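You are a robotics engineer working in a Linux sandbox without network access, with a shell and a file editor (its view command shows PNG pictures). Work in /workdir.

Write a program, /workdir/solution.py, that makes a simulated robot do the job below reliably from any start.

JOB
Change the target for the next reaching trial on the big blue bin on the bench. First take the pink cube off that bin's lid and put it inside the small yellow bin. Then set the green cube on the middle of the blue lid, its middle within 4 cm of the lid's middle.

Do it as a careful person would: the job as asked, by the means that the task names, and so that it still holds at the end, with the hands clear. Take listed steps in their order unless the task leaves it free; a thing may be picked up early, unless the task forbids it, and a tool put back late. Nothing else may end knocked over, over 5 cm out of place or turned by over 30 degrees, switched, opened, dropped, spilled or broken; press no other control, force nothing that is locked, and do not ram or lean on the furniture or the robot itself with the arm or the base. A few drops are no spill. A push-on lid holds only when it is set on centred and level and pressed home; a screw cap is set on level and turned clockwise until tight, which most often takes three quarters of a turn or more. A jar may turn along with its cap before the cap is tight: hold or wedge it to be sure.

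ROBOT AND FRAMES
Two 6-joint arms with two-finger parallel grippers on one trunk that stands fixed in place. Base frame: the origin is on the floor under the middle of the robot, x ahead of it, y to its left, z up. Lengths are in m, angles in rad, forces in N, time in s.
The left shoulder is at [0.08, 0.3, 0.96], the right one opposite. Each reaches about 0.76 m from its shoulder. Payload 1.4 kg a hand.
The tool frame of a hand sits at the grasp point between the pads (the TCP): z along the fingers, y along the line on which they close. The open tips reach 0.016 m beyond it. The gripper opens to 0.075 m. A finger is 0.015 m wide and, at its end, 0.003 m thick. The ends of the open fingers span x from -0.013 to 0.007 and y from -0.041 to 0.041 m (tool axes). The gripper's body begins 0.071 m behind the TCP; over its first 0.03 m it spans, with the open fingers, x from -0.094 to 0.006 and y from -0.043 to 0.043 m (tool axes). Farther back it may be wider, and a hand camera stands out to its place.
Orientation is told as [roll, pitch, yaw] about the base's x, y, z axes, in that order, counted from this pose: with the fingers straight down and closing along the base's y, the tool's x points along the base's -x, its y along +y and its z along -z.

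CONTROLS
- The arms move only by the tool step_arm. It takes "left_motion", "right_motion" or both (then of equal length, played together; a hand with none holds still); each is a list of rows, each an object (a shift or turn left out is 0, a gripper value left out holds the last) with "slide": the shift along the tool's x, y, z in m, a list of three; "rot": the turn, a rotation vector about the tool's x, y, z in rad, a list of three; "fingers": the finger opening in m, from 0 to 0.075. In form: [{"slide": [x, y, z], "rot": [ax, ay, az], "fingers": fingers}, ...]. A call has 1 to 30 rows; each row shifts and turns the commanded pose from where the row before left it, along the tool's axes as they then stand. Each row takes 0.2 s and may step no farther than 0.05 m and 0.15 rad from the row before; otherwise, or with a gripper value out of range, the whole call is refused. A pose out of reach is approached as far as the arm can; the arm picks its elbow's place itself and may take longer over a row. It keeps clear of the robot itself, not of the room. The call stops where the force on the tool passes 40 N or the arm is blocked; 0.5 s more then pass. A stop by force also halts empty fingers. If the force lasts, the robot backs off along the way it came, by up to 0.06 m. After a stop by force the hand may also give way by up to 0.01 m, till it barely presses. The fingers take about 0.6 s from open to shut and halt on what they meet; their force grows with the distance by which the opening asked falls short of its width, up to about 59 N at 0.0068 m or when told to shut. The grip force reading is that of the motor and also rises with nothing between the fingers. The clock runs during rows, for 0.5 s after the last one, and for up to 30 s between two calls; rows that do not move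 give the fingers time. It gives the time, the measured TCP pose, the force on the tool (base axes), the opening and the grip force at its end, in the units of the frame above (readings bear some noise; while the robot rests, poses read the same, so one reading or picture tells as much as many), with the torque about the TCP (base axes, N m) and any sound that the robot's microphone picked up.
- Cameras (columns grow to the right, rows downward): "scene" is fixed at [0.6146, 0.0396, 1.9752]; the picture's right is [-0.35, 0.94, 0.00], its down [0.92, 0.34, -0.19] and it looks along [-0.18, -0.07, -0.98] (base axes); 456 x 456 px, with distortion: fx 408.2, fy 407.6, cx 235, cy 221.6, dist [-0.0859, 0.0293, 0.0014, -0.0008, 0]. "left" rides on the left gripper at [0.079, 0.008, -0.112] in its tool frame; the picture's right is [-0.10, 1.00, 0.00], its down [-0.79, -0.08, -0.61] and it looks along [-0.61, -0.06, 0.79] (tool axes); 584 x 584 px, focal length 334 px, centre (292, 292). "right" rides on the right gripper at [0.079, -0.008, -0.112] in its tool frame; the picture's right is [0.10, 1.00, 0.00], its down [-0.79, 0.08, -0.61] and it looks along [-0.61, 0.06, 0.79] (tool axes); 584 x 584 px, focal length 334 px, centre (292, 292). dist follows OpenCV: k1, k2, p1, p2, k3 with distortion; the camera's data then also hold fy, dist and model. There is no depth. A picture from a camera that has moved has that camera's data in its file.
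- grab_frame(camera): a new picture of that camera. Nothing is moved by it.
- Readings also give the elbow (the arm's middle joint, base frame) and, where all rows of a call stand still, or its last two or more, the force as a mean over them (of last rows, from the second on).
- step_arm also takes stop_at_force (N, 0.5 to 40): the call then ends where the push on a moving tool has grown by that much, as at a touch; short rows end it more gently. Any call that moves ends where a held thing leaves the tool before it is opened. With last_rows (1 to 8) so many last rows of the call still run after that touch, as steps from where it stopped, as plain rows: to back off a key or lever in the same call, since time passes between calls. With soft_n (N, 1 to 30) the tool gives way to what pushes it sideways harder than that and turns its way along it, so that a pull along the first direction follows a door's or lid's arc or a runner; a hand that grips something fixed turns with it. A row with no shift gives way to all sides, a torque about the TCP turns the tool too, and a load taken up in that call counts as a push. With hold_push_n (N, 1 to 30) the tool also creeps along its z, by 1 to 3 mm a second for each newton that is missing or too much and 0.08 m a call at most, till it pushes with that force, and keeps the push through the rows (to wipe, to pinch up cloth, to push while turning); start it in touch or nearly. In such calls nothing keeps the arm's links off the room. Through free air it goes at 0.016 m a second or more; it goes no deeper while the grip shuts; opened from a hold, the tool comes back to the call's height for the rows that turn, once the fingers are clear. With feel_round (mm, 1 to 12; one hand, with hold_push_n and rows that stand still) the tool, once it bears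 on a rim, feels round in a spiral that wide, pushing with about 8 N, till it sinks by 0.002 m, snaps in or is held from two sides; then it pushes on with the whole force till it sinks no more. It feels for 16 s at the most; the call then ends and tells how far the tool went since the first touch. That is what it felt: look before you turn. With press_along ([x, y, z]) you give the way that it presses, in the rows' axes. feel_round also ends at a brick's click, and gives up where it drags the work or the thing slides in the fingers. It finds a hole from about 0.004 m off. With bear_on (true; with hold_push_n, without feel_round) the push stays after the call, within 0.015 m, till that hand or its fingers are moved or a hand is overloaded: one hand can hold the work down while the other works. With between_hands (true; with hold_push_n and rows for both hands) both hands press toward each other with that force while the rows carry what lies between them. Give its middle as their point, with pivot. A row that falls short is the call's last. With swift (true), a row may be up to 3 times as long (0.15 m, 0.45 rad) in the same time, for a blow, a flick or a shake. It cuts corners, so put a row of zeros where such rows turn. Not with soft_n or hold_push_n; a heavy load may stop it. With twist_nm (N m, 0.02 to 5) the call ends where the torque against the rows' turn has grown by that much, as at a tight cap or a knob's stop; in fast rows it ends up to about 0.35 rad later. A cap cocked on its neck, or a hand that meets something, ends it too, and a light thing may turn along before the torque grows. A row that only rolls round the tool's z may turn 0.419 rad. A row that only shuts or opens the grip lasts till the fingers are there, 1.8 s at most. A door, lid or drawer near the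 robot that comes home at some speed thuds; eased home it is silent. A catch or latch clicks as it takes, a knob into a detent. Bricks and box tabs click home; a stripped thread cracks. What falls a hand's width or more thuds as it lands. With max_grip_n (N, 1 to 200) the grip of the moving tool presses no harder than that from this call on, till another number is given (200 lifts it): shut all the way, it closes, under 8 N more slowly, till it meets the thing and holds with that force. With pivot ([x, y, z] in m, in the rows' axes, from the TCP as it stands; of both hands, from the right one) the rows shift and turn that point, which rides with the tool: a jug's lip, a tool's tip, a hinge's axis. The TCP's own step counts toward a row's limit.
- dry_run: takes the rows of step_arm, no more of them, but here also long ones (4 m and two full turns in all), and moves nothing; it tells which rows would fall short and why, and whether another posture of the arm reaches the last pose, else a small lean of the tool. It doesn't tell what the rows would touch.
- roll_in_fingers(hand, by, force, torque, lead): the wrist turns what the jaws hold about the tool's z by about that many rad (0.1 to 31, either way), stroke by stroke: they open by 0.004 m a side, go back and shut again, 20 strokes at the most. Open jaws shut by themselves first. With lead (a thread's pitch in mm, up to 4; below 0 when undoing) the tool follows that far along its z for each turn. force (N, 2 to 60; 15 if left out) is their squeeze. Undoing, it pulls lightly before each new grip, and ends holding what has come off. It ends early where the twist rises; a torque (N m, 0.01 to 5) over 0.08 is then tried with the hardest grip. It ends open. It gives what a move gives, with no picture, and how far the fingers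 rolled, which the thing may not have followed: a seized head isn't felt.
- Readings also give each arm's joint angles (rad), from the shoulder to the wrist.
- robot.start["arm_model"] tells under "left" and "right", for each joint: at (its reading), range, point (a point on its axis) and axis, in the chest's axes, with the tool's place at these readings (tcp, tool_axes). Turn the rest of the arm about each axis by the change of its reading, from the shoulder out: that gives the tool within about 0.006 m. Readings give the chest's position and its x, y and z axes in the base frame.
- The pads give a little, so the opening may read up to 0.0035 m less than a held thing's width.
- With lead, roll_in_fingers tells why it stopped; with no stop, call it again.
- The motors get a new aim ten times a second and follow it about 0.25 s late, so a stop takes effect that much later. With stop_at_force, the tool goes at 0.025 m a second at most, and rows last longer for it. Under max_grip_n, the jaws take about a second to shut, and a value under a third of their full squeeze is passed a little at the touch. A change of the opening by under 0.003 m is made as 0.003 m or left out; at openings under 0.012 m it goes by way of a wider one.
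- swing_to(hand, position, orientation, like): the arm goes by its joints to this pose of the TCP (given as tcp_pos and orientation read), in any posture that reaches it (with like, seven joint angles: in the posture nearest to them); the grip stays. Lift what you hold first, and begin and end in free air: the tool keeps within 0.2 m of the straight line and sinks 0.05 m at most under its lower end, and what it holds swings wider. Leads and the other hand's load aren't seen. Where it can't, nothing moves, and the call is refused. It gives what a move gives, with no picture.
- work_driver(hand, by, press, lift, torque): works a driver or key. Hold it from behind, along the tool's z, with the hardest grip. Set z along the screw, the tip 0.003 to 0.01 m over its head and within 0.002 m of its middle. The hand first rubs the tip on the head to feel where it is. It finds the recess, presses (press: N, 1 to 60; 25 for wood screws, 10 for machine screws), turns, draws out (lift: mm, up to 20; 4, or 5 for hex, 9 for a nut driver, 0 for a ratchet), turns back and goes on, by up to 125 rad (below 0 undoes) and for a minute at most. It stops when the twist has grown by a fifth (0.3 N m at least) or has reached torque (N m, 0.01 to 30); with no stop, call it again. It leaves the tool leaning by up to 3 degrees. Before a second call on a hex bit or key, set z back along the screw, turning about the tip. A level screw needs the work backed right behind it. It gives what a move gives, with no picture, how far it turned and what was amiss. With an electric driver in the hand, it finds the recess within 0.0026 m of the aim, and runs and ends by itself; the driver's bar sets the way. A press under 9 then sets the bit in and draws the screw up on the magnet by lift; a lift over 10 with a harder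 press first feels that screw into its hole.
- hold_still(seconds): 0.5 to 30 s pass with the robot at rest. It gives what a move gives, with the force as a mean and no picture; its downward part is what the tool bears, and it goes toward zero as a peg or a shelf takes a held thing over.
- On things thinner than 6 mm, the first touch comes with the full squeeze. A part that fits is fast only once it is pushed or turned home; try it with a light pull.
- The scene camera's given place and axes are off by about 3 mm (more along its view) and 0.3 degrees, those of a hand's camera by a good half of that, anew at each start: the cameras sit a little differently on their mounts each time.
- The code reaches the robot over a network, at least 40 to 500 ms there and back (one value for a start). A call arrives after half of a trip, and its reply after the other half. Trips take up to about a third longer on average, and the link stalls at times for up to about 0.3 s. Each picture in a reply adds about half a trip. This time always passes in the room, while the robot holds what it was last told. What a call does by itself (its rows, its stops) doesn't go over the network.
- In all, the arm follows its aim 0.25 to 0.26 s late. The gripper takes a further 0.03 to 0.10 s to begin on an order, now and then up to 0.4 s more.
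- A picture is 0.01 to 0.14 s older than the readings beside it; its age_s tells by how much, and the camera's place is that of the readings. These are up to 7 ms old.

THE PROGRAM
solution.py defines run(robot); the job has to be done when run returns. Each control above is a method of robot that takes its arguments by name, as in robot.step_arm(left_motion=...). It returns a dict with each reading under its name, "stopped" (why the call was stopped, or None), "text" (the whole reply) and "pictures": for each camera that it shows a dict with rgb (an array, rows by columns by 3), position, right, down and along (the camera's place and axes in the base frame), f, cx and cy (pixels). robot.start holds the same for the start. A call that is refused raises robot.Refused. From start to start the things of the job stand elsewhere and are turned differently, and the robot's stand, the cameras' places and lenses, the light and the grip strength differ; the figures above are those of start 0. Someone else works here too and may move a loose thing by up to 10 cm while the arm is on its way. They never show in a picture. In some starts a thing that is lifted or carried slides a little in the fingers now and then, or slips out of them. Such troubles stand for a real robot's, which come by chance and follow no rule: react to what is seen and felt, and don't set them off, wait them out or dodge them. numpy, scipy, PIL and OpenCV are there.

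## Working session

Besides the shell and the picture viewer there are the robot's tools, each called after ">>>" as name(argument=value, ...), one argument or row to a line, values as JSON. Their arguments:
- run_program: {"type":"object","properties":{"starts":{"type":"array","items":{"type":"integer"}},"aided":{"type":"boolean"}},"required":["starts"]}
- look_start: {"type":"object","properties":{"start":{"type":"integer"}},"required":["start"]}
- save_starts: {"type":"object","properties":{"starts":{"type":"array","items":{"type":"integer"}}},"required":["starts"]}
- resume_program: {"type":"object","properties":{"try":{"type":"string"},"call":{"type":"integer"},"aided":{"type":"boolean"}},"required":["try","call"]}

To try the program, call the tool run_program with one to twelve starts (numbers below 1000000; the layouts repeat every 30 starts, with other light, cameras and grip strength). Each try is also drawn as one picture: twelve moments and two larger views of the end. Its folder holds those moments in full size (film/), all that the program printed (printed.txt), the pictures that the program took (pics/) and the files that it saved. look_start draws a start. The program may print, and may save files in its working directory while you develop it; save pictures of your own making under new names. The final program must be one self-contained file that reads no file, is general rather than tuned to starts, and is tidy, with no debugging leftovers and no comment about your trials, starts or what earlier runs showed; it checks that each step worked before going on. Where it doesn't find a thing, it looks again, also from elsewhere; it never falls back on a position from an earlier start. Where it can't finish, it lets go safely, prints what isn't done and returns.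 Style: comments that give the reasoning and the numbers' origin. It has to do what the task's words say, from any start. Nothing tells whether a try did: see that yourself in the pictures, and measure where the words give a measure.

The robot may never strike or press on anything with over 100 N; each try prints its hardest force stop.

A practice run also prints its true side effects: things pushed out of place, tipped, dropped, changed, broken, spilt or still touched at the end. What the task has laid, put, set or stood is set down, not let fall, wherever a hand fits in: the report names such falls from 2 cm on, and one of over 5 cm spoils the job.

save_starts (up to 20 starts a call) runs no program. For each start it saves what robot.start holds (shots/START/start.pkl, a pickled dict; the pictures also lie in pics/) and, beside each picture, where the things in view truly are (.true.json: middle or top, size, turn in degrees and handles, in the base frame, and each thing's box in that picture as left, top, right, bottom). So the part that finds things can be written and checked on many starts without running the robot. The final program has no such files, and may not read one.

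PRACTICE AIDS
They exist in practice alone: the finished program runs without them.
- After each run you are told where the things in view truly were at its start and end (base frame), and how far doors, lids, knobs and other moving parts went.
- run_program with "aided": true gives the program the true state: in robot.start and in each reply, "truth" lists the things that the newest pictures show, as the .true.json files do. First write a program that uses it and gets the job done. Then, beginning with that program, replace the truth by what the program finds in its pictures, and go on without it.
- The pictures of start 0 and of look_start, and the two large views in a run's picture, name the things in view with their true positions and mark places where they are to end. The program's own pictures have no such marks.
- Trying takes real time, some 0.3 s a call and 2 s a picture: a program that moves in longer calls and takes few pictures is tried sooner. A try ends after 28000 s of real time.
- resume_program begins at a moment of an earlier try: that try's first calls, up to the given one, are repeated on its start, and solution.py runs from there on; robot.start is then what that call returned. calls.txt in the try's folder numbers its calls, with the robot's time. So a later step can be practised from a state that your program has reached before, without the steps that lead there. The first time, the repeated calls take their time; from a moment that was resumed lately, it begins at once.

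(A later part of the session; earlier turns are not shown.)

>>> run_program(
  starts=[205723,269643,473618,517186,415758,172018,320576,325939,296272,52322,102304,461781],
)

```text
start 205723: the program ran to its end; ended at 153 s after 59 calls; force stops 0; side effects: none; picture: runs/043_start205723/film.png
truly, at the start (base frame, m): cube middle [0.6, -0.03, 1.054], turned 0.0 degrees; cube bin middle [0.592, 0.29, 0.822], turned 117.0 degrees; cube middle [0.57, -0.25, 1.054], turned 0.0 degrees; rover bin lid panel top [0.66, -0.192, 1.035], turned 0.0 degrees; cube middle [0.525, 0.289, 0.779], turned -132.0 degrees; cube middle [0.553, 0.236, 0.779], turned -143.0 degrees; cube middle [0.606, 0.263, 0.779], turned -165.0 degrees; rover bin middle [0.66, -0.2, 0.91], turned 0.0 degrees; rover bin lid middle [0.66, -0.2, 1.049], turned 0.0 degrees
truly, at the end (base frame, m): cube middle [0.648, 0.315, 0.779], turned 116.0 degrees; cube bin middle [0.592, 0.29, 0.822], turned 117.0 degrees; cube middle [0.65, -0.214, 1.05], turned 24.0 degrees; rover bin lid panel top [0.66, -0.192, 1.035], turned 0.0 degrees; cube middle [0.525, 0.289, 0.779], turned -132.0 degrees
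Done: the pink cube is in the yellow bin and the green one on the middle of the lid.

start 269643: the program ran to its end; ended at 154 s after 62 calls; force stops 0; side effects: none; picture: runs/043_start269643/film.png
truly, at the start (base frame, m): cube middle [0.55, -0.03, 1.054], turned 0.0 degrees; cube bin middle [0.548, 0.303, 0.822], turned 112.0 degrees; cube middle [0.52, -0.25, 1.054], turned 0.0 degrees; rover bin lid panel top [0.61, -0.192, 1.035], turned 0.0 degrees; cube middle [0.481, 0.309, 0.779], turned -137.0 degrees; cube middle [0.503, 0.253, 0.779], turned -148.0 degrees; cube middle [0.559, 0.275, 0.779], turned -170.0 degrees
truly, at the end (base frame, m): cube middle [0.607, 0.325, 0.779], turned 103.0 degrees; cube bin middle [0.548, 0.303, 0.822], turned 112.0 degrees; cube middle [0.609, -0.208, 1.05], turned 15.0 degrees; rover bin lid panel top [0.61, -0.192, 1.035], turned 0.0 degrees; cube middle [0.481, 0.309, 0.779], turned -137.0 degrees; rover bin lid middle [0.61, -0.2, 1.049], turned 0.0 degrees
Done: the pink cube is in the yellow bin and the green one on the middle of the lid.

start 473618: the program ran to its end; ended at 147 s after 56 calls; force stops 0; side effects: none; picture: runs/043_start473618/film.png
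truly, at the start (base frame, m): cube middle [0.6, -0.03, 1.054], turned 0.0 degrees; cube bin middle [0.591, 0.293, 0.822], turned 108.0 degrees; cube middle [0.57, -0.25, 1.054], turned 0.0 degrees; rover bin lid panel top [0.66, -0.192, 1.035], turned 0.0 degrees; cube middle [0.525, 0.303, 0.779], turned -141.0 degrees; cube middle [0.543, 0.246, 0.779], turned -152.0 degrees; cube middle [0.6, 0.264, 0.779], turned -174.0 degrees; rover bin middle [0.66, -0.2, 0.91], turned 0.0 degrees; rover bin lid middle [0.66, -0.2, 1.049], turned 0.0 degrees
truly, at the end (base frame, m): cube middle [0.649, 0.3, 0.779], turned 0.0 degrees; cube bin middle [0.591, 0.293, 0.822], turned 108.0 degrees; cube middle [0.655, -0.208, 1.05], turned 25.0 degrees; rover bin lid panel top [0.66, -0.192, 1.035], turned 0.0 degrees
Done: the pink cube is in the yellow bin and the green one on the middle of the lid.

start 517186: the program ran to its end; ended at 142 s after 60 calls; force stops 0; side effects: none; picture: runs/043_start517186/film.png
truly, at the start (base frame, m): cube middle [0.6, -0.03, 1.054], turned 0.0 degrees; cube bin middle [0.604, 0.243, 0.822], turned 84.0 degrees; cube middle [0.57, -0.25, 1.054], turned 0.0 degrees; rover bin lid panel top [0.66, -0.192, 1.035], turned 0.0 degrees; cube middle [0.548, 0.279, 0.779], turned -165.0 degrees; cube middle [0.541, 0.22, 0.779], turned -176.0 degrees; cube middle [0.601, 0.213, 0.779], turned 162.0 degrees; rover bin middle [0.66, -0.2, 0.91], turned 0.0 degrees; rover bin lid middle [0.66, -0.2, 1.049], turned 0.0 degrees
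truly, at the end (base frame, m): cube middle [0.66, 0.229, 0.779], turned -25.0 degrees; cube bin middle [0.604, 0.243, 0.822], turned 84.0 degrees; cube middle [0.657, -0.205, 1.05], turned 25.0 degrees; rover bin lid panel top [0.66, -0.192, 1.035], turned 0.0 degrees
Done: the pink cube is in the yellow bin and the green one on the middle of the lid.

start 415758: the program ran to its end; ended at 151 s after 64 calls; force stops 0; side effects: none; picture: runs/043_start415758/film.png
truly, at the start (base frame, m): cube middle [0.55, -0.08, 1.054], turned 0.0 degrees; cube bin middle [0.537, 0.251, 0.822], turned 102.0 degrees; cube middle [0.52, -0.3, 1.054], turned 0.0 degrees; rover bin lid panel top [0.61, -0.242, 1.035], turned 0.0 degrees; cube middle [0.472, 0.268, 0.779], turned -147.0 degrees; cube middle [0.484, 0.209, 0.779], turned -158.0 degrees; cube middle [0.543, 0.222, 0.779], turned 180.0 degrees; rover bin lid middle [0.61, -0.25, 1.049], turned 0.0 degrees; rover bin middle [0.61, -0.25, 0.91], turned 0.0 degrees
truly, at the end (base frame, m): cube middle [0.598, 0.263, 0.779], turned 94.0 degrees; cube bin middle [0.537, 0.251, 0.822], turned 102.0 degrees; cube middle [0.608, -0.256, 1.05], turned 15.0 degrees; rover bin lid panel top [0.61, -0.242, 1.035], turned 0.0 degrees; rover bin lid middle [0.61, -0.25, 1.049], turned 0.0 degrees; cube middle [0.472, 0.268, 0.779], turned -147.0 degrees; rover bin middle [0.61, -0.25, 0.91], turned 0.0 degrees
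Done: the pink cube is in the yellow bin and the green one on the middle of the lid.

start 172018: the program ran to its end; ended at 169 s after 66 calls; force stops 0; side effects: none; picture: runs/043_start172018/film.png
truly, at the start (base frame, m): cube middle [0.55, -0.03, 1.054], turned 0.0 degrees; cube bin middle [0.528, 0.276, 0.822], turned 117.0 degrees; cube middle [0.52, -0.25, 1.054], turned 0.0 degrees; rover bin lid panel top [0.61, -0.192, 1.035], turned 0.0 degrees; cube middle [0.461, 0.275, 0.779], turned -132.0 degrees; cube middle [0.488, 0.222, 0.779], turned -143.0 degrees; cube middle [0.542, 0.249, 0.779], turned -165.0 degrees
truly, at the end (base frame, m): cube middle [0.586, 0.303, 0.779], turned 109.0 degrees; cube bin middle [0.528, 0.276, 0.822], turned 117.0 degrees; cube middle [0.607, -0.199, 1.05], turned 12.0 degrees; rover bin lid panel top [0.61, -0.192, 1.035], turned 0.0 degrees; cube middle [0.461, 0.275, 0.779], turned -132.0 degrees; rover bin lid middle [0.61, -0.2, 1.049], turned 0.0 degrees
Done: the pink cube is in the yellow bin and the green one on the middle of the lid.

start 320576: the program ran to its end; ended at 158 s after 62 calls; force stops 0; side effects: none; picture: runs/043_start320576/film.png
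truly, at the start (base frame, m): cube middle [0.55, -0.03, 1.054], turned 0.0 degrees; cube bin middle [0.538, 0.355, 0.822], turned 87.0 degrees; cube middle [0.52, -0.25, 1.054], turned 0.0 degrees; rover bin lid panel top [0.61, -0.192, 1.035], turned 0.0 degrees; cube middle [0.477, 0.328, 0.779], turned -173.0 degrees; cube middle [0.479, 0.388, 0.779], turned -162.0 degrees; cube middle [0.537, 0.325, 0.779], turned 165.0 degrees
truly, at the end (base frame, m): cube middle [0.6, 0.348, 0.779], turned 82.0 degrees; cube bin middle [0.538, 0.355, 0.822], turned 87.0 degrees; cube middle [0.61, -0.203, 1.05], turned 10.0 degrees; rover bin lid panel top [0.61, -0.192, 1.035], turned 0.0 degrees; cube middle [0.479, 0.388, 0.779], turned -162.0 degrees; cube middle [0.477, 0.328, 0.779], turned -173.0 degrees; rover bin lid middle [0.61, -0.2, 1.049], turned 0.0 degrees
Done: the pink cube is in the yellow bin and the green one on the middle of the lid.

start 325939: the program ran to its end; ended at 157 s after 62 calls; force stops 0; side effects: none; picture: runs/043_start325939/film.png
truly, at the start (base frame, m): cube middle [0.55, -0.08, 1.054], turned 0.0 degrees; cube bin middle [0.547, 0.183, 0.822], turned 78.0 degrees; cube middle [0.52, -0.3, 1.054], turned 0.0 degrees; rover bin lid panel top [0.61, -0.242, 1.035], turned 0.0 degrees; cube middle [0.495, 0.225, 0.779], turned -171.0 degrees; cube middle [0.482, 0.166, 0.779], turned 178.0 degrees; cube middle [0.541, 0.154, 0.779], turned 156.0 degrees; rover bin lid middle [0.61, -0.25, 1.049], turned 0.0 degrees
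truly, at the end (base frame, m): cube middle [0.612, 0.17, 0.779], turned 67.0 degrees; cube bin middle [0.547, 0.183, 0.822], turned 78.0 degrees; cube middle [0.608, -0.257, 1.05], turned 11.0 degrees; rover bin lid panel top [0.61, -0.242, 1.035], turned 0.0 degrees; rover bin lid middle [0.61, -0.25, 1.049], turned 0.0 degrees
Done: the pink cube is in the yellow bin and the green one on the middle of the lid.

start 296272: the program ran to its end; ended at 161 s after 61 calls; force stops 0; side effects: none; picture: runs/043_start296272/film.png
truly, at the start (base frame, m): cube middle [0.5, -0.03, 1.054], turned 0.0 degrees; cube bin middle [0.512, 0.243, 0.822], turned 95.0 degrees; cube middle [0.47, -0.25, 1.054], turned 0.0 degrees; rover bin lid panel top [0.56, -0.192, 1.035], turned 0.0 degrees; cube middle [0.449, 0.267, 0.779], turned -154.0 degrees; cube middle [0.455, 0.207, 0.779], turned -165.0 degrees; cube middle [0.515, 0.213, 0.779], turned 173.0 degrees; rover bin lid middle [0.56, -0.2, 1.049], turned 0.0 degrees; rover bin middle [0.56, -0.2, 0.91], turned 0.0 degrees
truly, at the end (base frame, m): cube middle [0.575, 0.245, 0.779], turned 86.0 degrees; cube bin middle [0.512, 0.243, 0.822], turned 95.0 degrees; cube middle [0.558, -0.209, 1.05], turned 11.0 degrees; rover bin lid panel top [0.56, -0.192, 1.035], turned 0.0 degrees; rover bin lid middle [0.56, -0.2, 1.049], turned 0.0 degrees; cube middle [0.449, 0.267, 0.779], turned -154.0 degrees; rover bin middle [0.56, -0.2, 0.91], turned 0.0 degrees
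Done: the pink cube is in the yellow bin and the green one on the middle of the lid.

start 52322: the program ran to its end; ended at 153 s after 65 calls; force stops 0; side effects: none; picture: runs/043_start52322/film.png
truly, at the start (base frame, m): cube middle [0.5, -0.08, 1.054], turned 0.0 degrees; cube bin middle [0.481, 0.26, 0.822], turned 113.0 degrees; cube middle [0.47, -0.3, 1.054], turned 0.0 degrees; rover bin lid panel top [0.56, -0.242, 1.035], turned 0.0 degrees; cube middle [0.414, 0.264, 0.779], turned -136.0 degrees; cube middle [0.438, 0.209, 0.779], turned -147.0 degrees; cube middle [0.493, 0.232, 0.779], turned -169.0 degrees; rover bin lid middle [0.56, -0.25, 1.049], turned 0.0 degrees; rover bin middle [0.56, -0.25, 0.91], turned 0.0 degrees
truly, at the end (base frame, m): cube middle [0.541, 0.286, 0.779], turned 106.0 degrees; cube bin middle [0.482, 0.26, 0.822], turned 113.0 degrees; cube middle [0.562, -0.251, 1.05], turned -1.0 degrees; rover bin lid panel top [0.56, -0.242, 1.035], turned 0.0 degrees; rover bin lid middle [0.56, -0.25, 1.049], turned 0.0 degrees; cube middle [0.415, 0.264, 0.779], turned -136.0 degrees; rover bin middle [0.56, -0.25, 0.91], turned 0.0 degrees; cube middle [0.439, 0.209, 0.779], turned -147.0 degrees
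Done: the pink cube is in the yellow bin and the green one on the middle of the lid.

start 102304: the program ran to its end; ended at 97 s after 41 calls; force stops 0; side effects: none; picture: runs/043_start102304/film.png
truly, at the start (base frame, m): cube middle [0.5, 0.02, 1.054], turned 0.0 degrees; cube bin middle [0.485, 0.331, 0.822], turned 98.0 degrees; cube middle [0.47, -0.2, 1.054], turned 0.0 degrees; rover bin lid panel top [0.56, -0.142, 1.035], turned 0.0 degrees; cube middle [0.43, 0.293, 0.779], turned -162.0 degrees; cube middle [0.421, 0.352, 0.779], turned -151.0 degrees; cube middle [0.489, 0.301, 0.779], turned 176.0 degrees; rover bin lid middle [0.56, -0.15, 1.049], turned 0.0 degrees
truly, at the end (base frame, m): cube middle [0.543, 0.337, 0.779], turned 18.0 degrees; cube bin middle [0.485, 0.331, 0.822], turned 98.0 degrees; cube middle [0.556, -0.155, 1.05], turned 20.0 degrees; rover bin lid panel top [0.56, -0.142, 1.035], turned 0.0 degrees; cube middle [0.421, 0.352, 0.779], turned -151.0 degrees; cube middle [0.43, 0.293, 0.779], turned -162.0 degrees; rover bin lid middle [0.56, -0.15, 1.049], turned 0.0 degrees; cube middle [0.489, 0.301, 0.779], turned 176.0 degrees
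Done: the pink cube is in the yellow bin and the green one on the middle of the lid.

start 461781: the program ran to its end; ended at 117 s after 46 calls; force stops 0; side effects: none; picture: runs/043_start461781/film.png
truly, at the start (base frame, m): cube middle [0.55, 0.02, 1.054], turned 0.0 degrees; cube bin middle [0.552, 0.284, 0.822], turned 84.0 degrees; cube middle [0.52, -0.2, 1.054], turned 0.0 degrees; rover bin lid panel top [0.61, -0.142, 1.035], turned 0.0 degrees; cube middle [0.489, 0.26, 0.779], turned -176.0 degrees; cube middle [0.495, 0.32, 0.779], turned -165.0 degrees; cube middle [0.549, 0.254, 0.779], turned 162.0 degrees
truly, at the end (base frame, m): cube middle [0.603, 0.268, 0.779], turned -23.0 degrees; cube bin middle [0.552, 0.283, 0.822], turned 84.0 degrees; cube middle [0.599, -0.162, 1.05], turned 22.0 degrees; rover bin lid panel top [0.61, -0.142, 1.035], turned 0.0 degrees; cube middle [0.496, 0.32, 0.779], turned -165.0 degrees
Done: the pink cube is in the yellow bin and the green one on the middle of the lid.
```

>>> run_program(
  starts=[989027,748440,823477,965435,529506,205615,929920,818952,583077,546129,568514,895104],
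)

```text
start 989027: the program ran to its end; ended at 146 s after 61 calls; force stops 0; side effects: none; picture: runs/044_start989027/film.png
truly, at the start (base frame, m): cube middle [0.55, -0.08, 1.054], turned 0.0 degrees; cube bin middle [0.543, 0.289, 0.822], turned 80.0 degrees; cube middle [0.52, -0.3, 1.054], turned 0.0 degrees; rover bin lid panel top [0.61, -0.242, 1.035], turned 0.0 degrees; cube middle [0.479, 0.27, 0.779], turned -180.0 degrees; cube middle [0.489, 0.329, 0.779], turned -169.0 degrees; cube middle [0.538, 0.259, 0.779], turned 158.0 degrees; rover bin lid middle [0.61, -0.25, 1.049], turned 0.0 degrees
truly, at the end (base frame, m): cube middle [0.605, 0.277, 0.779], turned 70.0 degrees; cube bin middle [0.543, 0.289, 0.822], turned 80.0 degrees; cube middle [0.609, -0.258, 1.05], turned 4.0 degrees; rover bin lid panel top [0.61, -0.242, 1.035], turned 0.0 degrees; rover bin lid middle [0.61, -0.25, 1.049], turned 0.0 degrees; cube middle [0.489, 0.329, 0.779], turned -169.0 degrees; cube middle [0.479, 0.27, 0.779], turned -180.0 degrees
Done: the pink cube is in the yellow bin and the green one on the middle of the lid.

start 748440: the program ran to its end; ended at 169 s after 63 calls; force stops 0; side effects: none; picture: runs/044_start748440/film.png
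truly, at the start (base frame, m): cube middle [0.55, -0.08, 1.054], turned 0.0 degrees; cube bin middle [0.543, 0.224, 0.822], turned 77.0 degrees; cube middle [0.52, -0.3, 1.054], turned 0.0 degrees; rover bin lid panel top [0.61, -0.242, 1.035], turned 0.0 degrees; cube middle [0.491, 0.266, 0.779], turned -172.0 degrees; cube middle [0.478, 0.208, 0.779], turned 177.0 degrees; cube middle [0.537, 0.195, 0.779], turned 155.0 degrees; rover bin lid middle [0.61, -0.25, 1.049], turned 0.0 degrees; rover bin middle [0.61, -0.25, 0.91], turned 0.0 degrees
truly, at the end (base frame, m): cube middle [0.603, 0.213, 0.779], turned 66.0 degrees; cube bin middle [0.543, 0.224, 0.822], turned 78.0 degrees; cube middle [0.603, -0.256, 1.05], turned 15.0 degrees; rover bin lid panel top [0.61, -0.242, 1.035], turned 0.0 degrees; rover bin lid middle [0.61, -0.25, 1.049], turned 0.0 degrees; rover bin middle [0.61, -0.25, 0.91], turned 0.0 degrees; cube middle [0.491, 0.266, 0.779], turned -171.0 degrees
Done: the pink cube is in the yellow bin and the green one on the middle of the lid.

start 823477: the program ran to its end; ended at 156 s after 60 calls; force stops 0; side effects: none; picture: runs/044_start823477/film.png
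truly, at the start (base frame, m): cube middle [0.6, -0.03, 1.054], turned 0.0 degrees; cube bin middle [0.588, 0.302, 0.822], turned 107.0 degrees; cube middle [0.57, -0.25, 1.054], turned 0.0 degrees; rover bin lid panel top [0.66, -0.192, 1.035], turned 0.0 degrees; cube middle [0.54, 0.255, 0.779], turned -153.0 degrees; cube middle [0.597, 0.273, 0.779], turned -175.0 degrees; rover bin middle [0.66, -0.2, 0.91], turned 0.0 degrees; rover bin lid middle [0.66, -0.2, 1.049], turned 0.0 degrees
truly, at the end (base frame, m): cube middle [0.649, 0.32, 0.779], turned 93.0 degrees; cube bin middle [0.588, 0.302, 0.822], turned 108.0 degrees; cube middle [0.652, -0.209, 1.05], turned 24.0 degrees; rover bin lid panel top [0.66, -0.192, 1.035], turned 0.0 degrees; cube middle [0.522, 0.313, 0.779], turned -141.0 degrees
Done: the pink cube is in the yellow bin and the green one on the middle of the lid.

start 965435: the program ran to its end; ended at 162 s after 66 calls; force stops 0; side effects: none; picture: runs/044_start965435/film.png
truly, at the start (base frame, m): cube middle [0.55, -0.03, 1.054], turned 0.0 degrees; cube bin middle [0.531, 0.312, 0.822], turned 101.0 degrees; cube middle [0.52, -0.25, 1.054], turned 0.0 degrees; rover bin lid panel top [0.61, -0.192, 1.035], turned 0.0 degrees; cube middle [0.466, 0.33, 0.779], turned -148.0 degrees; cube middle [0.478, 0.271, 0.779], turned -159.0 degrees; cube middle [0.537, 0.283, 0.779], turned 179.0 degrees
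truly, at the end (base frame, m): cube middle [0.596, 0.317, 0.779], turned 101.0 degrees; cube bin middle [0.531, 0.312, 0.822], turned 101.0 degrees; cube middle [0.609, -0.208, 1.05], turned 15.0 degrees; rover bin lid panel top [0.61, -0.192, 1.035], turned 0.0 degrees; cube middle [0.466, 0.33, 0.779], turned -148.0 degrees; cube middle [0.478, 0.271, 0.779], turned -159.0 degrees; rover bin lid middle [0.61, -0.2, 1.049], turned 0.0 degrees
Done: the pink cube is in the yellow bin and the green one on the middle of the lid.

start 529506: the program ran to its end; ended at 148 s after 60 calls; force stops 0; side effects: none; picture: runs/044_start529506/film.png
truly, at the start (base frame, m): cube middle [0.6, -0.03, 1.054], turned 0.0 degrees; cube bin middle [0.602, 0.239, 0.822], turned 87.0 degrees; cube middle [0.57, -0.25, 1.054], turned 0.0 degrees; rover bin lid panel top [0.66, -0.192, 1.035], turned 0.0 degrees; cube middle [0.544, 0.272, 0.779], turned -162.0 degrees; cube middle [0.54, 0.212, 0.779], turned -173.0 degrees; cube middle [0.6, 0.209, 0.779], turned 165.0 degrees; rover bin middle [0.66, -0.2, 0.91], turned 0.0 degrees; rover bin lid middle [0.66, -0.2, 1.049], turned 0.0 degrees
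truly, at the end (base frame, m): cube middle [0.662, 0.239, 0.779], turned -15.0 degrees; cube bin middle [0.602, 0.239, 0.822], turned 87.0 degrees; cube middle [0.662, -0.204, 1.05], turned 24.0 degrees; rover bin lid panel top [0.66, -0.192, 1.035], turned 0.0 degrees
Done: the pink cube is in the yellow bin and the green one on the middle of the lid.

start 205615: the program ran to its end; ended at 156 s after 62 calls; force stops 0; side effects: none; picture: runs/044_start205615/film.png
truly, at the start (base frame, m): cube middle [0.6, -0.08, 1.054], turned 0.0 degrees; cube bin middle [0.592, 0.262, 0.822], turned 104.0 degrees; cube middle [0.57, -0.3, 1.054], turned 0.0 degrees; rover bin lid panel top [0.66, -0.242, 1.035], turned 0.0 degrees; cube middle [0.527, 0.277, 0.779], turned -145.0 degrees; cube middle [0.541, 0.218, 0.779], turned -156.0 degrees; cube middle [0.599, 0.233, 0.779], turned -178.0 degrees; rover bin middle [0.66, -0.25, 0.91], turned 0.0 degrees; rover bin lid middle [0.66, -0.25, 1.049], turned 0.0 degrees
truly, at the end (base frame, m): cube middle [0.654, 0.269, 0.779], turned -4.0 degrees; cube bin middle [0.592, 0.262, 0.822], turned 104.0 degrees; cube middle [0.654, -0.255, 1.05], turned 19.0 degrees; rover bin lid panel top [0.66, -0.242, 1.035], turned 0.0 degrees; rover bin lid middle [0.66, -0.25, 1.049], turned 0.0 degrees
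Done: the pink cube is in the yellow bin and the green one on the middle of the lid.

start 929920: the program ran to its end; ended at 155 s after 63 calls; force stops 0; side effects: none; picture: runs/044_start929920/film.png
truly, at the start (base frame, m): cube middle [0.55, -0.03, 1.054], turned 0.0 degrees; cube bin middle [0.54, 0.352, 0.822], turned 101.0 degrees; cube middle [0.52, -0.25, 1.054], turned 0.0 degrees; rover bin lid panel top [0.61, -0.192, 1.035], turned 0.0 degrees; cube middle [0.487, 0.311, 0.779], turned -159.0 degrees; cube middle [0.475, 0.369, 0.779], turned -148.0 degrees; cube middle [0.546, 0.323, 0.779], turned 179.0 degrees
truly, at the end (base frame, m): cube middle [0.606, 0.364, 0.779], turned 93.0 degrees; cube bin middle [0.54, 0.352, 0.822], turned 102.0 degrees; cube middle [0.608, -0.205, 1.05], turned 14.0 degrees; rover bin lid panel top [0.61, -0.192, 1.035], turned 0.0 degrees; cube middle [0.475, 0.369, 0.779], turned -147.0 degrees; cube middle [0.487, 0.311, 0.779], turned -158.0 degrees; rover bin lid middle [0.61, -0.2, 1.049], turned 0.0 degrees
Done: the pink cube is in the yellow bin and the green one on the middle of the lid.

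start 818952: the program ran to its end; ended at 98 s after 40 calls; force stops 0; side effects: none; picture: runs/044_start818952/film.png
truly, at the start (base frame, m): cube middle [0.55, 0.02, 1.054], turned 0.0 degrees; cube bin middle [0.533, 0.367, 0.822], turned 95.0 degrees; cube middle [0.52, -0.2, 1.054], turned 0.0 degrees; rover bin lid panel top [0.61, -0.142, 1.035], turned 0.0 degrees; cube middle [0.476, 0.331, 0.779], turned -165.0 degrees; cube middle [0.47, 0.391, 0.779], turned -154.0 degrees; cube middle [0.536, 0.337, 0.779], turned 173.0 degrees
truly, at the end (base frame, m): cube middle [0.594, 0.367, 0.779], turned 20.0 degrees; cube bin middle [0.533, 0.367, 0.822], turned 96.0 degrees; cube middle [0.597, -0.155, 1.05], turned 19.0 degrees; rover bin lid panel top [0.61, -0.142, 1.035], turned 0.0 degrees; cube middle [0.47, 0.391, 0.779], turned -153.0 degrees; cube middle [0.476, 0.331, 0.779], turned -164.0 degrees; cube middle [0.536, 0.337, 0.779], turned 174.0 degrees
Done: the pink cube is in the yellow bin and the green one on the middle of the lid.

start 583077: the program ran to its end; ended at 173 s after 59 calls; force stops 0; side effects: none; picture: runs/044_start583077/film.png
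truly, at the start (base frame, m): cube middle [0.6, -0.03, 1.054], turned 0.0 degrees; cube bin middle [0.601, 0.285, 0.822], turned 110.0 degrees; cube middle [0.57, -0.25, 1.054], turned 0.0 degrees; rover bin lid panel top [0.66, -0.192, 1.035], turned 0.0 degrees; cube middle [0.555, 0.237, 0.779], turned -150.0 degrees; cube middle [0.611, 0.257, 0.779], turned -172.0 degrees; rover bin middle [0.66, -0.2, 0.91], turned 0.0 degrees; rover bin lid middle [0.66, -0.2, 1.049], turned 0.0 degrees
truly, at the end (base frame, m): cube middle [0.665, 0.296, 0.779], turned 6.0 degrees; cube bin middle [0.601, 0.285, 0.822], turned 110.0 degrees; cube middle [0.652, -0.209, 1.05], turned 25.0 degrees; rover bin lid panel top [0.66, -0.192, 1.035], turned 0.0 degrees
Done: the pink cube is in the yellow bin and the green one on the middle of the lid.

start 546129: the program ran to its end; ended at 155 s after 67 calls; force stops 0; side effects: none; picture: runs/044_start546129/film.png
truly, at the start (base frame, m): cube middle [0.55, -0.08, 1.054], turned 0.0 degrees; cube bin middle [0.545, 0.331, 0.822], turned 109.0 degrees; cube middle [0.52, -0.3, 1.054], turned 0.0 degrees; rover bin lid panel top [0.61, -0.242, 1.035], turned 0.0 degrees; cube middle [0.478, 0.339, 0.779], turned -140.0 degrees; cube middle [0.498, 0.283, 0.779], turned -151.0 degrees; cube middle [0.555, 0.303, 0.779], turned -173.0 degrees; rover bin lid middle [0.61, -0.25, 1.049], turned 0.0 degrees
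truly, at the end (base frame, m): cube middle [0.605, 0.353, 0.779], turned 99.0 degrees; cube bin middle [0.545, 0.331, 0.822], turned 109.0 degrees; cube middle [0.605, -0.258, 1.05], turned 15.0 degrees; rover bin lid panel top [0.61, -0.242, 1.035], turned 0.0 degrees; rover bin lid middle [0.61, -0.25, 1.049], turned 0.0 degrees; cube middle [0.479, 0.339, 0.779], turned -140.0 degrees; cube middle [0.499, 0.283, 0.779], turned -151.0 degrees
Done: the pink cube is in the yellow bin and the green one on the middle of the lid.

start 568514: the program ran to its end; ended at 147 s after 56 calls; force stops 0; side effects: none; picture: runs/044_start568514/film.png
truly, at the start (base frame, m): cube middle [0.6, -0.03, 1.054], turned 0.0 degrees; cube bin middle [0.591, 0.294, 0.822], turned 88.0 degrees; cube middle [0.57, -0.25, 1.054], turned 0.0 degrees; rover bin lid panel top [0.66, -0.192, 1.035], turned 0.0 degrees; cube middle [0.53, 0.266, 0.779], turned -172.0 degrees; cube middle [0.59, 0.264, 0.779], turned 166.0 degrees; rover bin middle [0.66, -0.2, 0.91], turned 0.0 degrees; rover bin lid middle [0.66, -0.2, 1.049], turned 0.0 degrees
truly, at the end (base frame, m): cube middle [0.653, 0.284, 0.779], turned -18.0 degrees; cube bin middle [0.591, 0.294, 0.822], turned 88.0 degrees; cube middle [0.659, -0.203, 1.05], turned 19.0 degrees; rover bin lid panel top [0.66, -0.192, 1.035], turned 0.0 degrees; cube middle [0.532, 0.326, 0.779], turned -161.0 degrees
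Done: the pink cube is in the yellow bin and the green one on the middle of the lid.

start 895104: the program ran to its end; ended at 158 s after 62 calls; force stops 0; side effects: none; picture: runs/044_start895104/film.png
truly, at the start (base frame, m): cube middle [0.55, -0.03, 1.054], turned 0.0 degrees; cube bin middle [0.525, 0.341, 0.822], turned 125.0 degrees; cube middle [0.52, -0.25, 1.054], turned 0.0 degrees; rover bin lid panel top [0.61, -0.192, 1.035], turned 0.0 degrees; cube middle [0.459, 0.332, 0.779], turned -124.0 degrees; cube middle [0.493, 0.282, 0.779], turned -135.0 degrees; cube middle [0.542, 0.316, 0.779], turned -157.0 degrees
truly, at the end (base frame, m): cube middle [0.576, 0.376, 0.779], turned 124.0 degrees; cube bin middle [0.525, 0.341, 0.822], turned 125.0 degrees; cube middle [0.611, -0.203, 1.05], turned 9.0 degrees; rover bin lid panel top [0.61, -0.192, 1.035], turned 0.0 degrees; cube middle [0.459, 0.332, 0.779], turned -124.0 degrees; rover bin lid middle [0.61, -0.2, 1.049], turned 0.0 degrees; cube middle [0.493, 0.282, 0.779], turned -135.0 degrees
Done: the pink cube is in the yellow bin and the green one on the middle of the lid.
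```

View /workdir/runs/044_start895104/film.png

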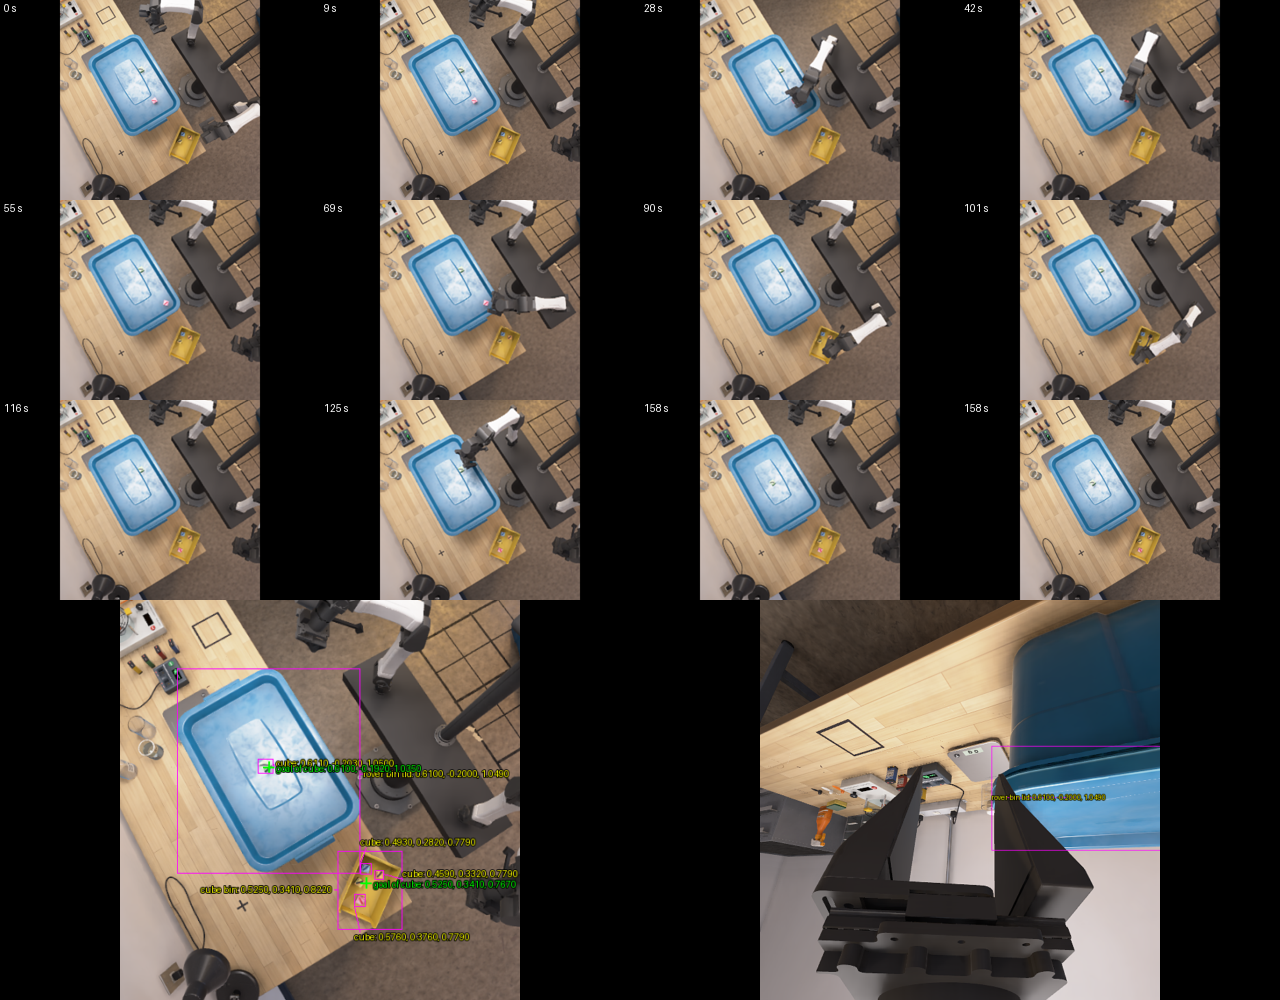

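```bash
cd /workdir && cmp solution.py runs/044_start895104/solution.py && echo "solution.py is the file that was run"; grep -nE "\bopen\(|pickle|imread|imwrite|truth|np\.load|import os|import sys" solution.py || echo "no file access, no truth"; cat runs/04[0-4]_*/printed.txt | sort | uniq -c
```

```text
solution.py is the file that was run
no file access, no truth
     60 Done: the pink cube is in the yellow bin and the green one on the middle of the lid.
```

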